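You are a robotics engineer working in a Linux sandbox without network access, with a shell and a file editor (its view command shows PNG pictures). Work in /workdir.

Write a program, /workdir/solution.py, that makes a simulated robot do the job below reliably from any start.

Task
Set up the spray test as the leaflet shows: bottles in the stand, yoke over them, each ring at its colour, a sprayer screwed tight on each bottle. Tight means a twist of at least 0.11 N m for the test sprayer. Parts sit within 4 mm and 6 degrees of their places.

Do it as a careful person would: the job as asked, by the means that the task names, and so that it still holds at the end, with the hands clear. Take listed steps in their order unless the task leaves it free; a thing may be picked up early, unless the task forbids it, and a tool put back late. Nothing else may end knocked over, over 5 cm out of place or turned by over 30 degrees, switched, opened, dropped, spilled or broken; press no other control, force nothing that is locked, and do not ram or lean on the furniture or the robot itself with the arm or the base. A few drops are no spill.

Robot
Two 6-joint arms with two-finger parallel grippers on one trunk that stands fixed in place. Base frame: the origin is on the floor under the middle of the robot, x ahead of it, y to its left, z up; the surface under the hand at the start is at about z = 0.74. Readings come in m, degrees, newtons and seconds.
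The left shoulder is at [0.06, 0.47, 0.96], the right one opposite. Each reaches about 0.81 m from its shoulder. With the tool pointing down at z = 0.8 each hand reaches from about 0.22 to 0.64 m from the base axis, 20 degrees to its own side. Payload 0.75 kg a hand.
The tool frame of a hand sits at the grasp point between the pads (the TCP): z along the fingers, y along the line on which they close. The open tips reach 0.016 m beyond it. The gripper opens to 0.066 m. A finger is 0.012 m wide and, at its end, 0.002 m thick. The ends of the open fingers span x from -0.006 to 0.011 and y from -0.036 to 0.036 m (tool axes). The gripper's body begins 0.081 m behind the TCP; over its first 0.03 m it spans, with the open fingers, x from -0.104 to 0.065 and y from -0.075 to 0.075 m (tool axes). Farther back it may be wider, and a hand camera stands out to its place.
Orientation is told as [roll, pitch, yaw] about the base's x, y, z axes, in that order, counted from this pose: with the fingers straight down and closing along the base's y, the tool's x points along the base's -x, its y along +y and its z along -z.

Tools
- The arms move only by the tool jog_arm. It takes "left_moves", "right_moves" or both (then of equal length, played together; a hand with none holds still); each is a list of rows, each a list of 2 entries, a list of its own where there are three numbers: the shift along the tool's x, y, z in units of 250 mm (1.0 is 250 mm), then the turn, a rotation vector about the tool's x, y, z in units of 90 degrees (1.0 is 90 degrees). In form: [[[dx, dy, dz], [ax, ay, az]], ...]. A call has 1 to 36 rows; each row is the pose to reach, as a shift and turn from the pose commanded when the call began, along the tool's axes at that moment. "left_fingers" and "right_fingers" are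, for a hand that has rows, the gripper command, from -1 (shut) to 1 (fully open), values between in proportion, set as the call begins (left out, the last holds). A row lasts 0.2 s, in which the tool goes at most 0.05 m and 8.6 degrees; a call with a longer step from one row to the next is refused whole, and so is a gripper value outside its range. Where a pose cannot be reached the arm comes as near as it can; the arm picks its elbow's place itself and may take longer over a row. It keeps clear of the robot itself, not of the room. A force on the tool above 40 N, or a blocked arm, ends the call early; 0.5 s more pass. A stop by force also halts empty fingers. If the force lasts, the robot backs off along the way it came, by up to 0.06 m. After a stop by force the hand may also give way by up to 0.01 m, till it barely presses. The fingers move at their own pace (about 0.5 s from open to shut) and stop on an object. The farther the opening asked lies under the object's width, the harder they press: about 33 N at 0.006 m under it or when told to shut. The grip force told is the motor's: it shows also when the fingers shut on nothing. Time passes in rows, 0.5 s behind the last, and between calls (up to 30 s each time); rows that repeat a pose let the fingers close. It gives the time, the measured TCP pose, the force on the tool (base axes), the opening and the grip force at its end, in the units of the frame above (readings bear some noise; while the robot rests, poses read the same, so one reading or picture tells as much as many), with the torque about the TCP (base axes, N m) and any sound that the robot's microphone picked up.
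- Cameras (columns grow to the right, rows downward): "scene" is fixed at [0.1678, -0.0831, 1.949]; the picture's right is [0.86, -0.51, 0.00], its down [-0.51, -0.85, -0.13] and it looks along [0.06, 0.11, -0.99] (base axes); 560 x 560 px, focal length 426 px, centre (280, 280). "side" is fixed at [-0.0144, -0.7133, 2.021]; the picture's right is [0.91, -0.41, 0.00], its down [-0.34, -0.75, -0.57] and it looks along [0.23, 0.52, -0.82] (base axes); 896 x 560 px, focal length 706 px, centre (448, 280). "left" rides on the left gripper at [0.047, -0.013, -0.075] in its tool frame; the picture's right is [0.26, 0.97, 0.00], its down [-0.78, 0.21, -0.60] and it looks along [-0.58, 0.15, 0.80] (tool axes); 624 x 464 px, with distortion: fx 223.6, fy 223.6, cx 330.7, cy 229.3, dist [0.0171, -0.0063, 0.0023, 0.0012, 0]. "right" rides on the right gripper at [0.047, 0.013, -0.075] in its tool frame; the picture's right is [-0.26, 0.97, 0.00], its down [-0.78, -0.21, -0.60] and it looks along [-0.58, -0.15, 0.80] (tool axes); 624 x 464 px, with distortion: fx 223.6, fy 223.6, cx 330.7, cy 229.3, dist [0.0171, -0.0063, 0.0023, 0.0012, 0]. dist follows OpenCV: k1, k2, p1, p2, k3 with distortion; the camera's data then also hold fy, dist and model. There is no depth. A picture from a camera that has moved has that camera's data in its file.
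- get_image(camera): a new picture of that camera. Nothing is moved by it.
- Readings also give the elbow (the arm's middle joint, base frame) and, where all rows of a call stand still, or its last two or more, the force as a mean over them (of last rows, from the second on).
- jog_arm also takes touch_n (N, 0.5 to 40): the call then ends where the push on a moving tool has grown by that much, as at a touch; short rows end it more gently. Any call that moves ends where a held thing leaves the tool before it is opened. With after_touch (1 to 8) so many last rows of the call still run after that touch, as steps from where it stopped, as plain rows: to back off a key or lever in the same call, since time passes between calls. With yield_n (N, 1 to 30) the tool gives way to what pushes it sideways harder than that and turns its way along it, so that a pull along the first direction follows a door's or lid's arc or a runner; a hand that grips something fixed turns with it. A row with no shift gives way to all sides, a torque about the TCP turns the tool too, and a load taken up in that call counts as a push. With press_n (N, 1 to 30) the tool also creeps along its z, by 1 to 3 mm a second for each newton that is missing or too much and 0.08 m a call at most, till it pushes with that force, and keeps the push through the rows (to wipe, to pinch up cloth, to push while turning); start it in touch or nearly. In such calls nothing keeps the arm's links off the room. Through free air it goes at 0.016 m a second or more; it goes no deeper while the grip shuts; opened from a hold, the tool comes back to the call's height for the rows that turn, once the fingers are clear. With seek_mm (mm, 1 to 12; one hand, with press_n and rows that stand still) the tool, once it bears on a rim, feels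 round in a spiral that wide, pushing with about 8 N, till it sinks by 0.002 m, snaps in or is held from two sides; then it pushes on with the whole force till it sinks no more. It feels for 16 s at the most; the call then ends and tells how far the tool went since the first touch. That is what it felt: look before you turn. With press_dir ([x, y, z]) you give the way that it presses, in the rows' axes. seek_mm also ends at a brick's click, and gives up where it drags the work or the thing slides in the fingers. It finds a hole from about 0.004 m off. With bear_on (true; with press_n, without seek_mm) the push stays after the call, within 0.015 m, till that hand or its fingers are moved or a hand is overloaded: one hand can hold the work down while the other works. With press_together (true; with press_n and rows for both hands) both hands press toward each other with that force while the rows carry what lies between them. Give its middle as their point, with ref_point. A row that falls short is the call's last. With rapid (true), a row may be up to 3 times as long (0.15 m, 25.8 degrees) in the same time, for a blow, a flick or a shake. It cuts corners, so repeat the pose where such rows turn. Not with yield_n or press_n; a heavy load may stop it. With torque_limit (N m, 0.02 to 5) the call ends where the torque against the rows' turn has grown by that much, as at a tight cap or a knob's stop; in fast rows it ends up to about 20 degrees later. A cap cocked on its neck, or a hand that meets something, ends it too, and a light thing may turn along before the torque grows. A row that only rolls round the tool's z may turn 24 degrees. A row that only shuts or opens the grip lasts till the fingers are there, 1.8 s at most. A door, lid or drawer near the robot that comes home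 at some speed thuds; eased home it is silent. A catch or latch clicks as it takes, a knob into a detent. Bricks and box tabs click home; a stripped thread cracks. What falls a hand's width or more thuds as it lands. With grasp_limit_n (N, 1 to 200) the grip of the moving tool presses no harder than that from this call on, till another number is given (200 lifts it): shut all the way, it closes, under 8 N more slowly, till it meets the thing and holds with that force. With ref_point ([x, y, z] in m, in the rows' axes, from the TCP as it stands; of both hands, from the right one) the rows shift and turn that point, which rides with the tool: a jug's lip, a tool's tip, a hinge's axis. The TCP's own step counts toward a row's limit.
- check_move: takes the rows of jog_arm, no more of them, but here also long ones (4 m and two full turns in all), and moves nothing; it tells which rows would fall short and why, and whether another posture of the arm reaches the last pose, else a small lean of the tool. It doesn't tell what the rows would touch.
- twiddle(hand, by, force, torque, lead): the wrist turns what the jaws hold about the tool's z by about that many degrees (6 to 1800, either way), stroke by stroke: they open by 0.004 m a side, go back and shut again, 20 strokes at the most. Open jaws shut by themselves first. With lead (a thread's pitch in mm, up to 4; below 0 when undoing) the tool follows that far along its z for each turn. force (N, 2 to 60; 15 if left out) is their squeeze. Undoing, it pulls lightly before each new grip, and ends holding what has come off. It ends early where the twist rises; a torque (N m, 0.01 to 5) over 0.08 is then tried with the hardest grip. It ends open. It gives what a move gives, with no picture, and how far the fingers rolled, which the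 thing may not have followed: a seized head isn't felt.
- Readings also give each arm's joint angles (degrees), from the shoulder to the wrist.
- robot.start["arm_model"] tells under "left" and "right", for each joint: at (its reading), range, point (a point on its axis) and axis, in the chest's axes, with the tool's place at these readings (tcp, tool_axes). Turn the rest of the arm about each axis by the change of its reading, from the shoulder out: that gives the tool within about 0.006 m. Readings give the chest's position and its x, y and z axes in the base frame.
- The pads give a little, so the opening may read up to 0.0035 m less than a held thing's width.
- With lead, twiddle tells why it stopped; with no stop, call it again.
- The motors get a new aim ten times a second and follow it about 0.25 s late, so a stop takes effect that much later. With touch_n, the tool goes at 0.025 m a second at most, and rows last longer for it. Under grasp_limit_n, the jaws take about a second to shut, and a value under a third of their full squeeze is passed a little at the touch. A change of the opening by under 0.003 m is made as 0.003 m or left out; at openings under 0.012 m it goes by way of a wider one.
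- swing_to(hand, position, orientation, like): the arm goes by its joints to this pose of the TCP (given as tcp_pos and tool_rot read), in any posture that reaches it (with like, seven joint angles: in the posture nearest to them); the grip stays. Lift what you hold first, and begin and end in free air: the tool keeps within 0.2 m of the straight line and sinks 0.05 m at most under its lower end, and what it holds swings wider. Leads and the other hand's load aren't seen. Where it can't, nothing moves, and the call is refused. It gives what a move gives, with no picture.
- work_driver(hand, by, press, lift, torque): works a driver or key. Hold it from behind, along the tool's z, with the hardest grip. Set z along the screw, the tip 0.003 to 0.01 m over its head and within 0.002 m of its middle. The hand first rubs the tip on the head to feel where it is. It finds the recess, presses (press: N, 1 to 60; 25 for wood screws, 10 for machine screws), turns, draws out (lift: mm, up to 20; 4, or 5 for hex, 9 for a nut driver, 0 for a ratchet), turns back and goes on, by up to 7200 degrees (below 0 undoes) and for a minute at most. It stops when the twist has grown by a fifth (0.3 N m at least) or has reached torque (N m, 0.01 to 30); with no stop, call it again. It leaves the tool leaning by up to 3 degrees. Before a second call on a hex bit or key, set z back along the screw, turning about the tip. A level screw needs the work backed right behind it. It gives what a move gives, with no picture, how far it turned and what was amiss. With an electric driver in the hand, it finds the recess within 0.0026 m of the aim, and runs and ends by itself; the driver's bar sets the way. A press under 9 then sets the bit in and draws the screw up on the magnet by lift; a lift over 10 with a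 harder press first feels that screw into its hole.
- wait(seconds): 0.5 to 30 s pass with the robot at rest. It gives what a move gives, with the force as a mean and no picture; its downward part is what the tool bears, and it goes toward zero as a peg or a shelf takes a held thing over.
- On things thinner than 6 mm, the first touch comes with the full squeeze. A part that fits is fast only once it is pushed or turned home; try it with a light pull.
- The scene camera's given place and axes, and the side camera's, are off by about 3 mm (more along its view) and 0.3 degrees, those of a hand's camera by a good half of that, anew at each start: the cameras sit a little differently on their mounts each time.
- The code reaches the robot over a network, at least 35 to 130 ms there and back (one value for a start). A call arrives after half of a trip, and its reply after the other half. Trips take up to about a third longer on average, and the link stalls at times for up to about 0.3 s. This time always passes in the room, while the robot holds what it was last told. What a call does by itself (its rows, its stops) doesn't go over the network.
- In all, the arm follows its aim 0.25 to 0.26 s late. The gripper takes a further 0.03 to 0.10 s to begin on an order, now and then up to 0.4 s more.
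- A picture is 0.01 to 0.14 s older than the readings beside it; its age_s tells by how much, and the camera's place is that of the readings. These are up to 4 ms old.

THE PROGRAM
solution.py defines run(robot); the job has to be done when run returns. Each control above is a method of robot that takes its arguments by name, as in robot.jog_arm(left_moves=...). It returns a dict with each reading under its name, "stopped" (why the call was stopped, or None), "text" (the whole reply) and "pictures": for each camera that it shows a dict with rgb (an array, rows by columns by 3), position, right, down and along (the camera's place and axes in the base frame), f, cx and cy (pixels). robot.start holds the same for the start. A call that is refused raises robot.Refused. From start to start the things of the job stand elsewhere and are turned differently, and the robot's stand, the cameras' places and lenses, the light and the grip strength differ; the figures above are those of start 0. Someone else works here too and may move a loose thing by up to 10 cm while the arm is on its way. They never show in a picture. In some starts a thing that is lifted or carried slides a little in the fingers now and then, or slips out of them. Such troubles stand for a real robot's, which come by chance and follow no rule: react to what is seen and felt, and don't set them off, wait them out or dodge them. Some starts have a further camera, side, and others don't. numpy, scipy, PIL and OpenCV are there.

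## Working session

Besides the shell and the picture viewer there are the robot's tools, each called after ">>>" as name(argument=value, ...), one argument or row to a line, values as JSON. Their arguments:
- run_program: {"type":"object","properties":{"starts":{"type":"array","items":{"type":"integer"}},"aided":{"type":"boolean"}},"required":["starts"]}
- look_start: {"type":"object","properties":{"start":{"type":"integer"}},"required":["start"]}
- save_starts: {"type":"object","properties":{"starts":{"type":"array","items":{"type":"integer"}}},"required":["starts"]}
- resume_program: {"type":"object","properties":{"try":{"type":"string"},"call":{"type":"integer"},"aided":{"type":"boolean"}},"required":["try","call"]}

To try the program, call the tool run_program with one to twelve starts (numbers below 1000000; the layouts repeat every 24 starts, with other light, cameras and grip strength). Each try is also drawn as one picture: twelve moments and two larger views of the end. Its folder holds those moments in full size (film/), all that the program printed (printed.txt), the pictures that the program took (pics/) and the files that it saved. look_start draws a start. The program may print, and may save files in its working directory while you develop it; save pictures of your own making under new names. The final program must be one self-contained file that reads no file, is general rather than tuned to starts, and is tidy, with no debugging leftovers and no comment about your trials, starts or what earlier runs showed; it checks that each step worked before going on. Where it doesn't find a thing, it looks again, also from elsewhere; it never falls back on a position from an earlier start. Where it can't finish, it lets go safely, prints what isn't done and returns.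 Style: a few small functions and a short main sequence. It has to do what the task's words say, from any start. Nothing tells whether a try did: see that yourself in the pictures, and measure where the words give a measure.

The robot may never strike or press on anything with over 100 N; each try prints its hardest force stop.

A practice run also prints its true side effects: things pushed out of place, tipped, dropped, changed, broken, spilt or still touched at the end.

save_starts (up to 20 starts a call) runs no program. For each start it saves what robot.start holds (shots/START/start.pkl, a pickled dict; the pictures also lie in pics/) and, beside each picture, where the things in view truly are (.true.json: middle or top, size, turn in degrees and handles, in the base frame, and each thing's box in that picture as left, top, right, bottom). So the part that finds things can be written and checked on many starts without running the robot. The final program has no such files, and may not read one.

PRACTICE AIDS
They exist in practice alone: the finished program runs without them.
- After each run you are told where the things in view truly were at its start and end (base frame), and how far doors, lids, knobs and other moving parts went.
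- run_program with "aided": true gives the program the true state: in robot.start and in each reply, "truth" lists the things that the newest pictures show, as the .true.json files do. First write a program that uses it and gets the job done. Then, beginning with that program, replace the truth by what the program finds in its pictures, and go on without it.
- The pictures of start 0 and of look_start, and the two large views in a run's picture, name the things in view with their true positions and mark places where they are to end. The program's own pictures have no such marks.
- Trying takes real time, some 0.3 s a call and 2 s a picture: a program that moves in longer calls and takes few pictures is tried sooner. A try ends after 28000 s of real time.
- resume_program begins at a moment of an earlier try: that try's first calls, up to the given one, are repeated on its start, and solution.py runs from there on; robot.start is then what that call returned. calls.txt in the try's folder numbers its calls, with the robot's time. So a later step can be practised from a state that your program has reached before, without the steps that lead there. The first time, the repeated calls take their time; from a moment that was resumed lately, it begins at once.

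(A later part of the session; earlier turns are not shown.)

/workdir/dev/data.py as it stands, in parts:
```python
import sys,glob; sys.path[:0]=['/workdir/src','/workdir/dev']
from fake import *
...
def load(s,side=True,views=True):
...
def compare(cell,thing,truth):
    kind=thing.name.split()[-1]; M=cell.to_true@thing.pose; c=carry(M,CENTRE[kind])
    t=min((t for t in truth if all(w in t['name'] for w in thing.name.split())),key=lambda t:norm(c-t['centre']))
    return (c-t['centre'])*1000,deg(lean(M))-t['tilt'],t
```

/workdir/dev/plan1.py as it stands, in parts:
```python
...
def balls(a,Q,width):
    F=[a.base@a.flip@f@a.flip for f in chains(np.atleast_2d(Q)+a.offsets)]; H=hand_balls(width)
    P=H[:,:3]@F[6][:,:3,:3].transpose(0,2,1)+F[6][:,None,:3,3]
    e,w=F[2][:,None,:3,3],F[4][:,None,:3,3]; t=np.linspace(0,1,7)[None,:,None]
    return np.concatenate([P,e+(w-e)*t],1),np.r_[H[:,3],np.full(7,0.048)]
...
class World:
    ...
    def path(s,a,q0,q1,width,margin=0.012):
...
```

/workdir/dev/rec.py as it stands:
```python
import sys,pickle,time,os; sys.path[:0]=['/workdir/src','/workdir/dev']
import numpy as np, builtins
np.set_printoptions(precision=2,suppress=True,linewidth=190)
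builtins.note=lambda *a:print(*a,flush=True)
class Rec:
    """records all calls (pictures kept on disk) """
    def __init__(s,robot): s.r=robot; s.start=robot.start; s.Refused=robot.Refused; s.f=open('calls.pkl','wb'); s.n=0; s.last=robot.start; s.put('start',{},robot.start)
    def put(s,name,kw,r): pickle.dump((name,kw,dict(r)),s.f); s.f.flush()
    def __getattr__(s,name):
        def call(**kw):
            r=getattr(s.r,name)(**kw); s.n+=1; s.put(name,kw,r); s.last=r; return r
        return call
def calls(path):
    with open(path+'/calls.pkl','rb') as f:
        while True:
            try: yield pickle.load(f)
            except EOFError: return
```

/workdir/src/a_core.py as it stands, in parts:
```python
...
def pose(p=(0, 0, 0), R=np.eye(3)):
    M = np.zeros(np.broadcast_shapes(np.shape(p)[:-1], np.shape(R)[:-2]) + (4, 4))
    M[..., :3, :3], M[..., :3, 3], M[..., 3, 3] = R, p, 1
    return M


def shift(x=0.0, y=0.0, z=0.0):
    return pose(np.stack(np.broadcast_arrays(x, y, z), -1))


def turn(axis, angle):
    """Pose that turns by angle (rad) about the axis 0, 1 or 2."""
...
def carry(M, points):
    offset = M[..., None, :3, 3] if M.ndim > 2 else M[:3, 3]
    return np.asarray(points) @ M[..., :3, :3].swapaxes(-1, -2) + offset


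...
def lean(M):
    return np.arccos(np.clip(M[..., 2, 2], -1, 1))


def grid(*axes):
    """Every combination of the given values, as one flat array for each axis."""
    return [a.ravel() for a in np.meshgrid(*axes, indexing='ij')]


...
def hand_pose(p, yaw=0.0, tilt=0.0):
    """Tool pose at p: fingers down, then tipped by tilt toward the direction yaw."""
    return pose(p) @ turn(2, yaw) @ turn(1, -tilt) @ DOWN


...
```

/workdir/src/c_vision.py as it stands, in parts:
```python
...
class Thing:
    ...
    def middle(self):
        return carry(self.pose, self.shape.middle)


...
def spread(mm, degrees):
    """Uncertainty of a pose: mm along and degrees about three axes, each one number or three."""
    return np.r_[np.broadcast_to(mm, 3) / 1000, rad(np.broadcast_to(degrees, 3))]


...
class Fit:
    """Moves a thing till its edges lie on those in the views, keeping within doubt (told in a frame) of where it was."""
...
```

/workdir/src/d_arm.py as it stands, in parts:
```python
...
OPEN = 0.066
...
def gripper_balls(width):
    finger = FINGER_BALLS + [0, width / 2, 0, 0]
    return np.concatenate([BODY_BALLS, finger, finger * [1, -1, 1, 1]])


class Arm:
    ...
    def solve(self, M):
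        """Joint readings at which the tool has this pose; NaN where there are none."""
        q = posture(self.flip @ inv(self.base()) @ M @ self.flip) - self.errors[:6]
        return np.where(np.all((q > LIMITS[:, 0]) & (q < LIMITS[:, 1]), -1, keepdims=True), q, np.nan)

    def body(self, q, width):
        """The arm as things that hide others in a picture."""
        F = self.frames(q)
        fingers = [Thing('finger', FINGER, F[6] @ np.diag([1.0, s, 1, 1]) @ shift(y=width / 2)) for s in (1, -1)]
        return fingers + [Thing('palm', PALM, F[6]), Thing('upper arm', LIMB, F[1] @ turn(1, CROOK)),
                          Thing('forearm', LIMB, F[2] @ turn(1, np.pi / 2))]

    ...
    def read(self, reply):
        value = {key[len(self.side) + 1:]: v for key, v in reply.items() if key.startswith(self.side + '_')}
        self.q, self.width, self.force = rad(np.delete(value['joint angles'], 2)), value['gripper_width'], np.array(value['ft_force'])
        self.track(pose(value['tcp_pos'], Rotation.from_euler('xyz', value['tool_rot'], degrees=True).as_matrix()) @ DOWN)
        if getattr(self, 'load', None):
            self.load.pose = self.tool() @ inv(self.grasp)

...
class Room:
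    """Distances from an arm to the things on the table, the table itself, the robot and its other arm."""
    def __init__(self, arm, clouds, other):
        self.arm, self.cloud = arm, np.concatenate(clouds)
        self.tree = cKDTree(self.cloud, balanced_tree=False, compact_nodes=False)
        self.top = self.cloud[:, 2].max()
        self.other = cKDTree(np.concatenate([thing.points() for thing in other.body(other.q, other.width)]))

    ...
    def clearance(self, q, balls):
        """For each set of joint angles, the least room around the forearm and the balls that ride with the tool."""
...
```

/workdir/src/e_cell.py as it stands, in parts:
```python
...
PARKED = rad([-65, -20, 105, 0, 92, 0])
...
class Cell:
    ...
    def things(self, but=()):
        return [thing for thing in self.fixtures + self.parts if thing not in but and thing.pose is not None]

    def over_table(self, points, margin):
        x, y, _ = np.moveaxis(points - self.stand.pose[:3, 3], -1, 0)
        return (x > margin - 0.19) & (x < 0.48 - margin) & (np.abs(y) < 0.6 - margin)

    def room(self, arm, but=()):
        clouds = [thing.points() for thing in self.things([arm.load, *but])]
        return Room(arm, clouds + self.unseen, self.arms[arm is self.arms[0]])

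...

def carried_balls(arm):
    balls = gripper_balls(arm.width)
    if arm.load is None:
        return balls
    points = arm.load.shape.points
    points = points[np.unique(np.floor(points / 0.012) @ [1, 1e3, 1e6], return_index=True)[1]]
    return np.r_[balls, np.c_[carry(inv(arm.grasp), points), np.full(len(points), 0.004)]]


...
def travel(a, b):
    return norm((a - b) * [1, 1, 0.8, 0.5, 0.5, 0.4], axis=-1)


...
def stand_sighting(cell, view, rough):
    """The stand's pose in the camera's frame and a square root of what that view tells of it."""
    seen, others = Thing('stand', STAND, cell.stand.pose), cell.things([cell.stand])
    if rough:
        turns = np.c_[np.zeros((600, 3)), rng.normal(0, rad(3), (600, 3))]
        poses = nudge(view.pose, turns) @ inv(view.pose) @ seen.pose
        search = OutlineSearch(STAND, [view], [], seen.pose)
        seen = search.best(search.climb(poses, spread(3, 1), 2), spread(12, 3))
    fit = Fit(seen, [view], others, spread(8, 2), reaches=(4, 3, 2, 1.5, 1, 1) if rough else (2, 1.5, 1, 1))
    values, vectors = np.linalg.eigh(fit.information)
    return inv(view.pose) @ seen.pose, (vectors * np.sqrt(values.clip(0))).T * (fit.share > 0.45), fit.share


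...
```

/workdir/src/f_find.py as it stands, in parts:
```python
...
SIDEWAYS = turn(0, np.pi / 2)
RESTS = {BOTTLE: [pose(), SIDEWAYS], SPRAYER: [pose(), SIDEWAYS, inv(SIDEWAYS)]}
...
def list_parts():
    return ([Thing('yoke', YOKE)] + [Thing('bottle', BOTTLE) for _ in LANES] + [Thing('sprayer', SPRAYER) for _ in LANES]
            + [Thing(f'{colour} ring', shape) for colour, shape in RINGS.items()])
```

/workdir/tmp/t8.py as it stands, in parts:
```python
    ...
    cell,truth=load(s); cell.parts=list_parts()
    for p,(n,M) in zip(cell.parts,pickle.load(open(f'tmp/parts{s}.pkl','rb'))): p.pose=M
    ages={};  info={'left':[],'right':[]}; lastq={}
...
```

```bash
cd /workdir
cat > src/g_plan.py <<'EOF'
from f_find import *


# ---------------------------------------------------------------- ways to hold the parts, and their places

def around(tilts, n=24):
    """Tool poses at the origin that close across the z axis, from all sides and tilted by these degrees from it."""
    yaw, tilt = grid(np.arange(n) * 2 * np.pi / n, rad(tilts))
    return hand_pose((0, 0, 0), yaw, tilt)


class Grip:
    """Tool poses, in a shape's frame, that hold it where it is width wide; those that would brush it are left out."""

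    def __init__(self, shape, grasps, width, opening, cost=0.0, brush=0.0):
        self.width, self.opening, self.balls = width, opening, gripper_balls(opening)
        centres = carry(grasps[:, None] @ shift(z=-np.array([0, 0.008, 0.02])), self.balls[:, :3])
        self.grasps = grasps[(cKDTree(shape.points).query(centres)[0] - self.balls[:, 3]).min((1, 2)) > -brush]
        self.cost = cost


def ring_grasps():
    M = around([0, 10, -10, 20, -20, 30, 38])
    return shift(z=0.0025 - 0.004 * M[:, 2, 2] + 0.0065 * np.abs(M[:, 2, 0])) @ M @ shift(-0.0025, 0, -0.011)


GRIPS = {BOTTLE: [Grip(BOTTLE, shift(z=0.1) @ around([0, 15, -15, 30, -30, 45, 60, 75, 90]), 0.0265, 0.046)],
         YOKE: [Grip(YOKE, shift(z=0.033) @ around([0, 15, -15, 30, -30, 40, 50]), 0.02, 0.04)],
         SPRAYER: [Grip(SPRAYER, shift(-0.004, 0, 0.048) @ around(np.arange(-120, 121, 15), 2), 0.027, 0.048),
                   Grip(SPRAYER, shift(z=0.005) @ around([70, 80, 90, 100, -70, -80, -90, -100]) @ shift(z=-0.008), 0.0315, 0.04, 0.4, 0.002),
                   Grip(SPRAYER, shift(0.038, 0, 0.044) @ SIDEWAYS @ around(np.arange(0, 360, 15), 2) @ shift(z=-0.007), 0.018, 0.03, 0.8),
                   Grip(SPRAYER, shift(z=-0.016) @ around([50, 70, 90, 110, -50, -70, -90, -110], 12) @ shift(z=-0.009), 0.0045, 0.022, 1.5)]}
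GRIPS.update({shape: [Grip(shape, ring_grasps(), 0.037, 0.054)] for shape in RINGS.values()})


class Place:
    """Poses, any of which will do for a part, how far above them it is let go, and how deep it has to be lowered."""

    def __init__(self, poses, depth=0.02, drop=0.001):
        self.poses, self.depth, self.drop = poses.reshape(-1, 4, 4), depth, drop

    def holds(self, part):
        if part.pose is None:
            return False
        miss = gap(self.poses, part.pose)
        turned = lean(part.pose) if len(self.poses) > 4 else norm(miss[:, 3:], axis=1).min()
        return norm(miss[0, :2]) < 0.0035 and -0.007 < miss[0, 2] < 0.003 and turned < rad(5.5)


def seat(cell, shape, lane=None):
    """Where a part of this shape belongs."""
    M = cell.stand.pose @ shift(*np.divide(LANES.get(lane, (0, 0)), 1000))
    height, turns, depth, drop = {BOTTLE: (0.01, 4, 0.032, 0.002), YOKE: (0.0933, 1, 0.039, 0.002),
                                  SPRAYER: (0.116, 24, 0.112, 0.003)}.get(shape, (0.0993, 24, 0.032, 0.002))
    return Place(M @ shift(z=height) @ turn(2, np.arange(turns) * 2 * np.pi / turns), depth, drop)


def free_spots(cell, part, n=260):
    """Poses in which the part would lie on the bare table, clear of the rest and some way from where it is."""
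    rests = {BOTTLE: [pose()], SPRAYER: [shift(z=0.017) @ M for M in RESTS[SPRAYER][1:]]}.get(part.shape, [pose()])
    x, y, yaw = rng.uniform((-0.17, -0.5, -np.pi), (0.15, 0.5, np.pi), (8 * n, 3)).T
    M = cell.stand.pose @ shift(x, y) @ turn(2, yaw) @ np.array(rests)[rng.integers(len(rests), size=8 * n)]
    points = carry(M, thinned(part.shape))
    tree = cKDTree(np.concatenate([thing.points()[:, :2] for thing in cell.things([part])]))
    clear = tree.query(points[..., :2], distance_upper_bound=0.03)[0].min(1) > 0.016
    away = norm(carry(M, part.shape.middle) - part.middle(), axis=1) > 0.04
    return M[clear & away & cell.over_table(points, 0.012).all(1)][:n]


# ---------------------------------------------------------------- planning a move

def strain(q):
    """Cost of a posture: near the joints' limits or with the forearm rolled far; infinite where there is none."""
    near = (1 - np.minimum(q - LIMITS[:, 0], LIMITS[:, 1] - q) / rad([10, 10, 18, 20, 18, 20])).clip(0).sum(-1)
    return np.nan_to_num(0.8 * near + 0.15 * np.abs(q[..., 3]) + 0.05 * np.abs(q[..., 5]), nan=np.inf)


def slant(M):
    return 0.35 * (np.pi - lean(M))


def tightness(room, tools, balls, least):
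    """Cost of the narrowest passage along each row of tool poses; infinite where it is under least."""
    q = room.arm.solve(tools)
    clear = np.full(len(q), 0.02)
    clear[np.isnan(q).any((1, 2))] = -1
    for k in range(q.shape[1]):
        if (clear > least).any():
            clear[clear > least] = np.minimum(clear[clear > least], room.clearance(q[clear > least, k], balls))
    return np.where(clear > least, 0.006 / (clear - least + 0.003).clip(0.003), np.inf)


BACK = shift(z=-np.array([0, 0.012, 0.026, 0.045]))


def pick_costs(room, grip, tools):
    """What it costs to take a part with the tool in each of these poses."""
    lifted = shift(z=0.025) @ tools
    return (grip.cost + slant(tools) + np.maximum(strain(room.arm.solve(tools)), strain(room.arm.solve(lifted)))
            + tightness(room, np.concatenate([tools[:, None] @ BACK, lifted[:, None]], 1), grip.balls, 0.0003))


def place_costs(room, grip, tools, place):
    """What it costs to lower a part into a place, with the tool ending in each of these poses, and to draw back."""
    tools = shift(z=place.drop) @ tools
    down = shift(z=place.depth * np.array([0.3, 1])) @ tools[:, None]
    return (slant(tools) + np.maximum(strain(room.arm.solve(tools)), strain(room.arm.solve(down[:, 1])))
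            + tightness(room, np.concatenate([tools[:, None] @ BACK, down], 1), grip.balls, 0.0003))


class Move:
    """A way to take a part to a place with one arm."""

    def __init__(self, cost=np.inf, part=None, arm=None, grip=None, grasp=None, place=None):
        self.cost, self.part, self.arm, self.grip, self.grasp, self.place = cost, part, arm, grip, grasp, place


def cheapest(moves):
    return min(moves, key=lambda move: move.cost, default=Move())


class Planner:
    """Finds moves for one part among the other things as they stand."""

    def __init__(self, cell, part, ignore=()):
        self.cell, self.part = cell, part
        self.rooms = {arm: cell.room(arm, [part, *ignore], alone=True) for arm in cell.arms}
        self.picks = []
        for (arm, room), grip in itertools.product(self.rooms.items(), GRIPS[part.shape]):
            costs = pick_costs(room, grip, part.pose @ grip.grasps) + part.doubts(arm, grip)
            self.picks += [(arm, grip, grip.grasps[costs < np.inf], costs[costs < np.inf])] * bool((costs < np.inf).any())

    def pairs(self, arm, grip, grasps, place, base, most=150):
        """Costs, added to base, of putting the part down with each grasp (rows) in each of the place's poses (columns)."""
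        tools = place.poses @ grasps[:, None]
        rough = base + slant(tools) + strain(arm.solve(tools)) + 0.3 * rng.random(tools.shape[:2])
        order = np.argsort(rough.ravel())[:min(np.isfinite(rough).sum(), 5 * most)]
        costs = np.full(rough.shape, np.inf)
        for batch in np.array_split(order, len(order) // most + 1):
            if len(batch) and np.isfinite(costs).sum() < most // 4:
                costs.flat[batch] = place_costs(self.rooms[arm], grip, tools.reshape(-1, 4, 4)[batch], place)
        return costs + base

    def direct(self, place, extra=0.0):
        """The cheapest move to a place; extra is a cost for each of its poses."""
        moves = []
        for arm, grip, grasps, costs in self.picks:
            ends = arm.solve(place.poses @ grasps[:, None])
            way = 0.12 * np.nan_to_num(travel(arm.solve(self.part.pose @ grasps)[:, None], ends), nan=np.inf)
            total = self.pairs(arm, grip, grasps, place, costs[:, None] + way + extra)
            i, j = np.unravel_index(total.argmin(), total.shape)
            moves.append(Move(total[i, j], self.part, arm, grip, grasps[i], Place(place.poses[j], place.depth, place.drop)))
        return cheapest(moves)

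    def relay(self, place=None):
        """The cheapest move to a free spot, if possible one from which the part can go on to its place."""
        spots = free_spots(self.cell, self.part)
        if not len(spots):
            return Move()
        onward = np.full(len(spots), 9.0)
        for (arm, room), grip in itertools.product(self.rooms.items(), GRIPS[self.part.shape] if place else []):
            usable = grip.grasps[np.isfinite(slant(spots[:20, None] @ grip.grasps) + np.where(
                lean(spots[:20, None] @ grip.grasps) > 2.2, 0, np.inf)).any(0)]
            costs = self.pairs(arm, grip, usable, place, 0.0, 300).min(1) if len(usable) else []
            for k in [k for k in np.argsort(costs)[:24] if costs[k] < np.inf]:
                onward = np.minimum(onward, costs[k] + pick_costs(room, grip, spots @ usable[k]))
        return self.direct(Place(spots, 0.025, 0.002), onward + 1.5)
EOF
python3 - <<'EOF'
s=open('/workdir/src/e_cell.py').read()
s=s.replace('''    def room(self, arm, but=()):
        clouds = [thing.points() for thing in self.things([arm.load, *but])]
        return Room(arm, clouds + self.unseen, self.arms[arm is self.arms[0]])''','''    def room(self, arm, but=(), alone=False):
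        """The room around an arm, but for some things; alone, the other arm counts as parked."""
        other = self.arms[arm is self.arms[0]]
        clouds = [thing.points() for thing in self.things([arm.load, *but])]
        return Room(arm, clouds + self.unseen, other.body(PARKED if alone else other.q, OPEN))''')
s=s.replace('''    points = arm.load.shape.points
    points = points[np.unique(np.floor(points / 0.012) @ [1, 1e3, 1e6], return_index=True)[1]]
''','''    points = thinned(arm.load.shape)
''')
s=s.replace('''def carried_balls''','''def thinned(shape):
    return shape.points[np.unique(np.floor(shape.points / 0.012) @ [1, 1e3, 1e6], return_index=True)[1]]


def carried_balls''')
s=s.replace("fit = Fit(seen, [view], others, spread(8, 2), reaches=(4, 3, 2, 1.5, 1, 1) if rough else (2, 1.5, 1, 1))","fit = Fit(seen, [view], others, spread(8, 2) if rough else spread(3, 0.6), reaches=(4, 3, 2, 1.5, 1, 1) if rough else (1.5, 1, 1))")
open('/workdir/src/e_cell.py','w').write(s)
s=open('/workdir/src/d_arm.py').read()
s=s.replace("for thing in other.body(other.q, other.width)]))","for thing in other]))")
open('/workdir/src/d_arm.py','w').write(s)
s=open('/workdir/src/g_plan.py').read()
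s=s.replace(" + part.doubts(arm, grip)","")
s=s.replace('''            usable = grip.grasps[np.isfinite(slant(spots[:20, None] @ grip.grasps) + np.where(
                lean(spots[:20, None] @ grip.grasps) > 2.2, 0, np.inf)).any(0)]
''','''            usable = grip.grasps[(lean(spots[:20, None] @ grip.grasps) > 2.2).any(0)]
''')
open('/workdir/src/g_plan.py','w').write(s)
EOF
cat > tmp/p1.py <<'EOF'
import sys; sys.path[:0]=['/workdir/src','/workdir/dev']
from data import *
t=time.time()
from g_plan import *
print('import %.1f'%(time.time()-t),[[len(g.grasps) for g in G] for G in GRIPS.values()])
def desc(m):
    if m.cost==np.inf: return 'NONE'
    a,b=m.part.pose@m.grasp,m.place.poses[0]@m.grasp
    return '%s%d c%.1f t%.0f/%.0f'%(m.arm.side[0].upper(),GRIPS[m.part.shape].index(m.grip),m.cost,180-deg(lean(a)),180-deg(lean(b)))
for s in map(int,sys.argv[1:]):
    cell,truth=load(s,views=False); cell.parts=list_parts(); cell.unseen=[]
    for p,(n,M) in zip(cell.parts,pickle.load(open(f'tmp/parts{s}.pkl','rb'))): p.pose=M
    t=time.time(); print('---',s,cell.stand.pose[:2,3])
    for shape,lanes in [(BOTTLE,['red','blue','yellow','green']),(YOKE,[None])]+[(RINGS[c],[c]) for c in LANES]+[(SPRAYER,['blue','red','green','yellow'])]:
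        todo=[p for p in cell.parts if p.shape is shape]; out=[]
        for lane in lanes:
            place=seat(cell,shape,lane)
            for hop in range(3):
                P=[Planner(cell,p) for p in todo]; m=cheapest(p.direct(place) for p in P); d=m.cost<6
                if not d:
                    r=cheapest(p.relay(place) for p in P)
                    d=m.cost<r.cost; m=m if d else r
                out.append((lane or 'yoke')[0]+('>' if d else '~')+desc(m))
                if m.cost==np.inf: break
                m.part.pose=m.place.poses[0]
                if d: todo.remove(m.part); break
        print(' | '.join(out),end='\n' if shape in (YOKE,SPRAYER,RINGS['yellow']) else ' | ')
    print('%.0fs'%(time.time()-t))
EOF
export OMP_NUM_THREADS=1 OPENBLAS_NUM_THREADS=1; python3 tmp/p1.py 9 5
```

```text
import 0.3 [[216], [168], [34, 135, 26, 72], [168], [168], [168], [168]]
--- 9 [0.39 0.03]
r>L0 c1.2 t30/30 | b>L0 c0.7 t0/0 | y>L0 c0.8 t0/0 | g>L0 c0.7 t0/0 | y>L0 c0.7 t0/0
b>R0 c2.8 t30/30 | r>R0 c2.5 t10/10 | g>R0 c2.6 t20/20 | y>R0 c2.4 t0/0Traceback (most recent call last):
  File "/workdir/tmp/p1.py", line 21, in <module>
    r=cheapest(p.relay(place) for p in P)
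  File "/workdir/src/g_plan.py", line 119, in cheapest
    return min(moves, key=lambda move: move.cost, default=Move())
  File "/workdir/tmp/p1.py", line 21, in <genexpr>
    r=cheapest(p.relay(place) for p in P)
               ~~~~~~~^^^^^^^
  File "/workdir/src/g_plan.py", line 157, in relay
    spots = free_spots(self.cell, self.part)
  File "/workdir/src/g_plan.py", line 67, in free_spots
    return M[clear & away & cell.over_table(points, 0.012).all(1)][:n]
             ~~~~~~^~~~~~
ValueError: operands could not be broadcast together with shapes (2080,) (2080,3) 
```

```bash
cd /workdir; python3 - <<'EOF'
s=open('/workdir/src/g_plan.py').read()
s=s.replace("carry(M, part.shape.middle) - part.middle()","carry(M, [part.shape.middle])[:, 0] - part.middle()")
a=s.index('def tightness'); b=s.index('class Move')
s=s[:a]+'''def passage_costs(room, grip, tools, rise):
    """What it costs to have the open hand in each of these poses, to come there and to rise from there."""
    ways = np.concatenate([tools[:, None], shift(z=[0.004, 0.3 * rise, rise]) @ tools[:, None], tools[:, None] @ BACK], 1)
    q = room.arm.solve(ways)
    costs, least = slant(tools) + strain(q).max(1), np.full(len(tools), 0.02)
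    for k in range(q.shape[1]):
        left = np.flatnonzero(costs < np.inf)
        clear = room.clearance(q[left, k], grip.balls)
        costs[left[clear < 0.0003]] = np.inf
        least[left] = np.minimum(least[left], clear if k else 1)
    return costs + 0.006 / (least.clip(0) + 0.002)


def pick_costs(room, grip, tools):
    return grip.cost + passage_costs(room, grip, tools, 0.03)


def place_costs(room, grip, tools, place):
    return passage_costs(room, grip, shift(z=place.drop) @ tools, place.depth)


'''+s[b:]
s=s.replace('''def strain(q):''','''BACK = shift(z=-np.array([0.012, 0.026, 0.045]))


def strain(q):''')
open('/workdir/src/g_plan.py','w').write(s)
EOF
export OMP_NUM_THREADS=1 OPENBLAS_NUM_THREADS=1; python3 tmp/p1.py 9 5 23
```

```text
import 0.3 [[216], [168], [34, 135, 26, 72], [168], [168], [168], [168]]
--- 9 [0.39 0.03]
r>L0 c1.3 t30/30 | b>L0 c0.7 t0/0 | y>L0 c0.9 t0/0 | g>L0 c0.7 t0/0 | y>L0 c0.7 t0/0
b>R0 c2.1 t30/30 | r>R0 c1.9 t10/10 | g>R0 c2.0 t20/20 | y>R0 c1.7 t10/10
b>R0 c2.0 t45/45 | r>R1 c3.8 t4/80 | g>R1 c4.2 t36/70 | y~NONE
3s
--- 5 [ 0.49 -0.12]
r>R0 c0.9 t15/15 | b>R0 c1.1 t30/30 | y>L0 c3.0 t60/60 | g>L0 c1.3 t30/30 | y>L0 c2.3 t50/50
b>R0 c1.9 t20/20 | r>R0 c1.6 t10/10 | g>R0 c1.5 t0/0 | y~NONE
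b>R0 c1.3 t30/30 | r>R1 c3.4 t44/70 | g>R2 c3.8 t12/90 | y~NONE
3s
--- 23 [ 0.44 -0.06]
r>R0 c0.6 t0/0 | b>R0 c1.0 t30/30 | y>L0 c1.4 t30/30 | g>L0 c1.0 t15/15 | y>L0 c1.2 t30/30
b>R0 c1.9 t20/20 | r>R0 c1.5 t0/0 | g>R0 c1.7 t0/0 | y>R0 c2.3 t30/30
b~R1 c8.7 t17/18 | b>L2 c2.9 t0/90 | r>R1 c3.6 t25/70 | g>R2 c3.3 t8/90 | y~R3 c7.8 t34/36 | y>R2 c2.7 t0/90
6s
```

```bash
cd /workdir; ls; wc -l src/*.py dev/*.py
```

```text
dev
pics
runs
shots
solution.py
src
start0
tmp
   129 src/a_core.py
   131 src/b_shapes.py
   276 src/c_vision.py
   226 src/d_arm.py
   202 src/e_cell.py
   130 src/f_find.py
   161 src/g_plan.py
    88 dev/arm1.py
    36 dev/bot0.py
    12 dev/cal9.py
    44 dev/colstat.py
    29 dev/data.py
    29 dev/errm.py
    45 dev/errm2.py
    63 dev/exp1.py
    46 dev/fake.py
    47 dev/geo.py
    42 dev/kin.py
    19 dev/meas.py
     9 dev/mont.py
   133 dev/old_core.py
    75 dev/plan1.py
    17 dev/rec.py
    13 dev/sf_leaf.py
    38 dev/sf_parts.py
    20 dev/sf_spr.py
    18 dev/sf_stand.py
    83 dev/sfm.py
    35 dev/shapefit.py
     7 dev/truth.py
    20 dev/viz.py
  2223 total
```

```bash
cd /workdir; cat src/a_core.py src/b_shapes.py
```

```text
import itertools

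import cv2
import numpy as np
from scipy.sparse.csgraph import dijkstra
from scipy.spatial import cKDTree
from scipy.spatial.transform import Rotation

cv2.setNumThreads(1)
rad, deg, norm, inv = np.radians, np.degrees, np.linalg.norm, np.linalg.inv
X, Y, Z = np.eye(3)
TABLE = 0.74
rng = np.random.default_rng(1)


class Setback(Exception):
    """A step did not go as planned; the parts have to be looked at anew."""


# ---------------------------------------------------------------- poses (4 x 4 matrices, or stacks of them)

def pose(p=(0, 0, 0), R=np.eye(3)):
    M = np.zeros(np.broadcast_shapes(np.shape(p)[:-1], np.shape(R)[:-2]) + (4, 4))
    M[..., :3, :3], M[..., :3, 3], M[..., 3, 3] = R, p, 1
    return M


def shift(x=0.0, y=0.0, z=0.0):
    return pose(np.stack(np.broadcast_arrays(x, y, z), -1))


def turn(axis, angle):
    """Pose that turns by angle (rad) about the axis 0, 1 or 2."""
    M = pose(np.zeros(np.shape(angle) + (3,)))
    i, j = (axis + 1) % 3, (axis + 2) % 3
    M[..., i, i] = M[..., j, j] = np.cos(angle)
    M[..., j, i] = np.sin(angle)
    M[..., i, j] = -M[..., j, i]
    return M


def gap(A, B):
    """Shift and rotation vector, in the room's axes, that take pose A to pose B."""
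    R = B[..., :3, :3] @ A[..., :3, :3].swapaxes(-1, -2)
    return np.concatenate([B[..., :3, 3] - A[..., :3, 3], Rotation.from_matrix(R).as_rotvec()], -1)


def nudge(M, v):
    """The pose M shifted and turned about its own origin, in the room's axes."""
    return pose(M[..., :3, 3] + v[..., :3], Rotation.from_rotvec(v[..., 3:]).as_matrix() @ M[..., :3, :3])


def carry(M, points):
    offset = M[..., None, :3, 3] if M.ndim > 2 else M[:3, 3]
    return np.asarray(points) @ M[..., :3, :3].swapaxes(-1, -2) + offset


def unit(v):
    return v / (norm(v, axis=-1, keepdims=True) + 1e-12)


def wrap(angle, period=2 * np.pi):
    return (angle + period / 2) % period - period / 2


def heading(M):
    return np.arctan2(M[..., 1, 0], M[..., 0, 0])


def lean(M):
    return np.arccos(np.clip(M[..., 2, 2], -1, 1))


def grid(*axes):
    """Every combination of the given values, as one flat array for each axis."""
    return [a.ravel() for a in np.meshgrid(*axes, indexing='ij')]


DOWN = turn(1, np.pi)


def hand_pose(p, yaw=0.0, tilt=0.0):
    """Tool pose at p: fingers down, then tipped by tilt toward the direction yaw."""
    return pose(p) @ turn(2, yaw) @ turn(1, -tilt) @ DOWN


# ---------------------------------------------------------------- kinematics of the right arm; the left is its mirror image

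SHOULDER = np.array([0.06, -0.47, 0.96])
UPPER_ARM, CROOK, FOREARM, HAND = 0.30585, rad(11.227), 0.3, 0.1997
LIMITS = rad([[-95, 120], [-85, 66], [28, 168], [-165, 165], [12, 119], [-168, 168]])
AXES = (2, 1, 1, 0, 1, 0)
LINKS = (pose(SHOULDER), pose(), turn(1, CROOK) @ shift(z=UPPER_ARM) @ turn(1, -CROOK - np.pi / 2), shift(FOREARM), pose(), pose())
FLANGE = shift(HAND) @ turn(1, np.pi / 2)


def chain(q):
    """The six joint frames and the tool frame."""
    M, frames = pose(), []
    for link, axis, angle in zip(LINKS, AXES, np.moveaxis(q, -1, 0)):
        M = M @ link @ turn(axis, angle)
        frames.append(M)
    return np.array(frames + [M @ FLANGE])


def posture(M):
    """Joint angles for a tool pose, with the elbow up and the wrist bent forward; NaN where out of reach."""
    R = M[..., :3, :3] @ FLANGE[:3, :3].T
    x, y, z = np.moveaxis(M[..., :3, 3] - R[..., 0] * HAND - SHOULDER, -1, 0)
    cosine = (x * x + y * y + z * z - UPPER_ARM ** 2 - FOREARM ** 2) / (2 * UPPER_ARM * FOREARM)
    bend, waist = np.arccos(np.where(np.abs(cosine) < 1, cosine, np.nan)), np.arctan2(y, x)
    upper = np.arctan2(np.hypot(x, y), z) - np.arctan2(FOREARM * np.sin(bend), UPPER_ARM + FOREARM * np.cos(bend))
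    W = (turn(1, np.pi / 2 - upper - bend) @ turn(2, -waist))[..., :3, :3] @ R
    return np.stack([waist, upper - CROOK, bend + CROOK, np.arctan2(W[..., 1, 0], -W[..., 2, 0]),
                     np.arccos(np.clip(W[..., 0, 0], -1, 1)), np.arctan2(W[..., 0, 1], W[..., 0, 2])], -1)


def friction_band(q):
    """Middle and half width of the band in which sag and friction leave each joint, counted from its command."""
    frames = chain(q)
    upper, fore = np.sin(q[1] + CROOK), np.cos(q[1] + q[2] - np.pi / 2)
    along = frames[6, :3, 2]
    out = along @ frames[0, :3, 0]
    roll, pitch = (np.cross(along, -Z) @ frames[k, :3, AXES[k]] for k in (3, 4))
    rising = np.array([-0.22, -0.28 + 0.42 * upper + 0.21 * fore + 0.15 * out, -0.97 + 0.9 * fore,
                       -0.16 + 0.75 * roll, -0.21 + 0.3 * pitch, -0.33])
    falling = np.array([0.18, 1.55 + 1.74 * upper + 0.1 * fore + 0.12 * out, 0.23 + 0.63 * fore,
                        0.13 + 0.75 * roll, 0.21 + 0.3 * pitch, 0.2])
    return rad(rising + falling) / 2, rad(falling - rising) / 2
from a_core import *


# ---------------------------------------------------------------- shapes (written in mm)

def outline(a, b, r, z=0.0, n=6):
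    """Rectangle of half sides a and b with corners of radius r at height z; a circle where a = b = r."""
    t = (np.arange(4 * n) + 0.5) * np.pi / 2 / n
    corners = np.c_[np.cos(t), np.sin(t)]
    return np.c_[np.sign(corners) * [a - r, b - r] + corners * r * 2 / (1 + np.cos(t[0])), z + 0 * t]


def lathe(*profile, at=(0, 0), n=6):
    return np.array([outline(r, r, r, z, n) for r, z in profile]) + [*at, 0]


def box(a, b, low, high, at=(0, 0)):
    return np.array([outline(a, b, 0, z, 1) for z in (low, high)]) + [*at, 0]


def bar(*sections):
    """Solid through rectangles, each given by (x, z) of two opposite sides and its half width."""
    return np.array([[(x0, -w, z0), (x0, w, z0), (x1, w, z1), (x1, -w, z1)] for x0, z0, x1, z1, w in sections], float)


def skin(rings):
    """Outward-facing triangles of the solid that runs through these outlines."""
    a, b = rings[:-1], np.roll(rings, -1, 1)[:-1]
    c, d = np.roll(rings, -1, 1)[1:], rings[1:]
    faces = [np.stack(f, -2).reshape(-1, 3, 3) for f in ((a, b, c), (a, c, d))]
    if not np.allclose(rings[0], rings[-1]):
        faces += [np.stack(np.broadcast_arrays(r[0], r[1:-1], r[2:]), 1) for r in (rings[0][::-1], rings[-1])]
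    faces = np.concatenate(faces)
    return faces if np.linalg.det(faces).sum() > 0 else faces[:, ::-1]


def normals(faces):
    return np.cross(faces[:, 1] - faces[:, 0], faces[:, 2] - faces[:, 0])


def spread_along(a, b, step):
    n = max(1, round(norm(b - a) / step))
    return a + (b - a) * ((np.arange(n) + 0.5) / n)[:, None]


def sprinkle(faces, step):
    """Evenly spread points on triangles."""
    area = norm(normals(faces), axis=1) / 2
    n = int(6 * area.sum() / step ** 2) + 8
    k = rng.choice(len(faces), n, p=area / area.sum())
    points = np.einsum('nk,nkd->nd', rng.dirichlet([1, 1, 1], n), faces[k])
    return points[np.unique(np.floor(points / step + 0.5) @ [1, 1e3, 1e6], return_index=True)[1]]


class Shape:
    """Coloured solids, with lines and coloured spots drawn on their upper faces; a spot of no colour is a hole."""

    def __init__(self, solids, lines=(), spots=(), step=0.004):
        self.solids = [skin(rings / 1000) for rings, _ in solids]
        self.faces = np.concatenate(self.solids)
        rows = [row for faces in self.solids for row in self.folds(faces, 0.7 * step)]
        for line, drawn in [*((line, True) for line in lines), *spots]:
            for a, b in zip(line / 1000, np.roll(line / 1000, -1, 0)):
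                wall = Z if drawn else np.cross(Z, unit(b - a))
                rows += [(p, unit(b - a), Z, wall, X * bool(drawn)) for p in spread_along(a, b, 0.7 * step)]
        self.edges = rng.permutation(np.array(rows))
        patches = [sprinkle(faces, step) for faces in self.solids]
        self.points = np.concatenate(patches)
        self.colours = np.repeat([colour for _, colour in solids], [len(patch) for patch in patches]).astype('U8')
        for rim, colour in spots:
            self.colours[self.within(rim)] = colour
        self.cut([rim for rim, colour in spots if not colour])
        self.middle = (self.faces.min((0, 1)) + self.faces.max((0, 1))) / 2
        self.radius = norm(self.faces - self.middle, axis=2).max()
        self.palette = sorted(set(self.colours) - {''})
        groups = [rng.permutation(self.points[self.colours == colour]) for colour in self.palette]
        sizes = np.sqrt([len(group) for group in groups])
        groups = [group[:int(130 * size / sizes.sum())] for group, size in zip(groups, sizes)] or [np.zeros((0, 3))]
        self.probes = np.concatenate(groups), np.repeat(np.arange(len(groups)), [len(group) for group in groups])

    def within(self, rim):
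        return np.all(np.cross(np.roll(rim, -1, 0) - rim, self.points[:, None] * 1000 - rim)[..., 2] > 0, 1)

    def cut(self, rims):
        for rim in rims:
            outside = ~self.within(rim)
            self.points, self.colours = self.points[outside], self.colours[outside]

    @staticmethod
    def folds(faces, step):
        """Points on the edges: place, direction, both faces' normals, and X where the edge is sharp."""
        sides = {}
        for face, normal in zip(faces.round(7), unit(normals(faces))):
            for a, b in zip(face, np.roll(face, 1, 0)):
                sides.setdefault(frozenset((tuple(a), tuple(b))), []).append(normal)
        for ends, pair in sides.items():
            if len(ends) == len(pair) == 2 and pair[0] @ pair[1] < 0.997:
                a, b = np.array(sorted(ends))
                for p in spread_along(a, b, step):
                    yield p, unit(b - a), *pair, X * (pair[0] @ pair[1] < 0.6)


LANES = {'blue': (54, 54), 'red': (54, -54), 'green': (-54, 54), 'yellow': (-54, -54)}

STAND = Shape([(box(86, 112, 8, 34), 'grey'), (box(86, 132, 0, 8), 'dark')]
              + [(lathe((9, 34), (9, 93.3), (r, 93.3), (r, 106), at=(0, y), n=3), '') for r, y in ((3.7, 100), (5.6, -100))],
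              [outline(23, 23, 0, 32, 1) + [x, y, 0] for x, y in LANES.values()])
STAND.cut([outline(25, 25, 0, 0, 1) + [x, y, 0] for x, y in LANES.values()])
RACK = Shape([(box(22, 115, 106, 112), ''), (box(26, 135, 0, 8), 'dark')] + [(box(22, 3, 8, 106, (0, y)), '') for y in (112, -112)])
RACK.cut([outline(8, 8, 8) + [0, y, 0] for y in (-84, -28, 28, 84)])
LEAFLET = Shape([(bar((-95.5, 0, -93, 0, 210), (54, 265, 56, 264, 210)), 'pale'), (box(95, 210, 0, 1), '')], step=0.008)
BOTTLE = Shape([(np.array([*(outline(a, a, r, z) for a, r, z in ((20.8, 7, 0), (22, 7, 3), (22, 7, 70), (19.9, 9, 76))),
                           *lathe((13.35, 81.5), (13.25, 110), (12.35, 111.5), (12.35, 114))]), 'pale')], [outline(10.3, 10.3, 10.3, 114)])
YOKE = Shape([(box(81.8, 111.7, 0, 6), 'dark'), (lathe((6, 6), (6, 18), (10, 18), (10, 38), (8.3, 40), n=4), '')],
             spots=[(outline(r, r, r, 6) + [0, y, 0], '') for r, y in ((5.2, 100), (6.9, -100))]
             + [(outline(15.2, 15.2, 15.2, 6) + [x, y, 0], '') for x, y in LANES.values()]
             + [(outline(9.8, 9.8, 9.8, 6) + [x, np.sign(y) * 92.3, 0], colour) for colour, (x, y) in LANES.items()])
RINGS = {colour: Shape([(lathe((18.5, 0), (18.5, 10), (14.75, 10), (14.75, 0), (18.5, 0)), colour)], step=0.003) for colour in LANES}
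SPRAYER = Shape([(bar(*((x, low, x, high, w) for x, low, high, w in (
    (-30.6, 43.7, 44.3, 10.4), (-27.2, 34.7, 60.4, 12), (-23.8, 25.4, 62, 12.7), (-18.4, 25.2, 64.6, 13.6), (-6, 24.4, 62, 13.8),
    (9.8, 25.6, 58.6, 13.5), (21, 31.3, 56.2, 11.7), (29, 34, 54.7, 10.3)))), 'white'),
    (lathe((15.7, 0), (15.7, 15.8), (9.2, 15.8), (9.2, 24.5)), 'white'),
    (lathe((2, -95), (2, 0), n=2), 'white'),
    (np.array([outline(9.1, 9.1, 4.1, x, 2) for x in (31, 44)])[..., ::-1] + [0, 0, 43.8], 'purple'),
    (bar((19.7, 29, 25.4, 31, 7.3), (23.9, 17, 29, 19, 7.3), (29.8, 8, 33.3, 11, 7.3), (35.5, 2.3, 40.6, 3.7, 7.3)), 'purple')], step=0.003)
FINGER = Shape([(np.array([[(x0, y0, z), (x1, y0, z), (x1, y1, z), (x0, y1, z)] for z, x0, x1, y0, y1 in (
    (16, -5, 10, -1, 4), (0, -9, 12, 0, 10), (-25, -19, 19, 2, 23), (-58, -31, 31, 4, 31), (-77, -32, 32, 4, 31))], float), '')], step=0.03)
PALM = Shape([(box(33, 78, -112, -79, (-2, 0)), ''), (box(34, 32, -215, -112), ''), (box(44, 24, -145, -98, (-75, 0)), ''),
              (box(22, 28, -135, -92, (52, 0)), '')], step=0.03)
LIMB = Shape([(box(45, 55, -30, 330), '')], step=0.05)
PLATFORM = Shape([(box(210, 606, 767, 830, (-33, 0)), '')], step=0.1)
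```

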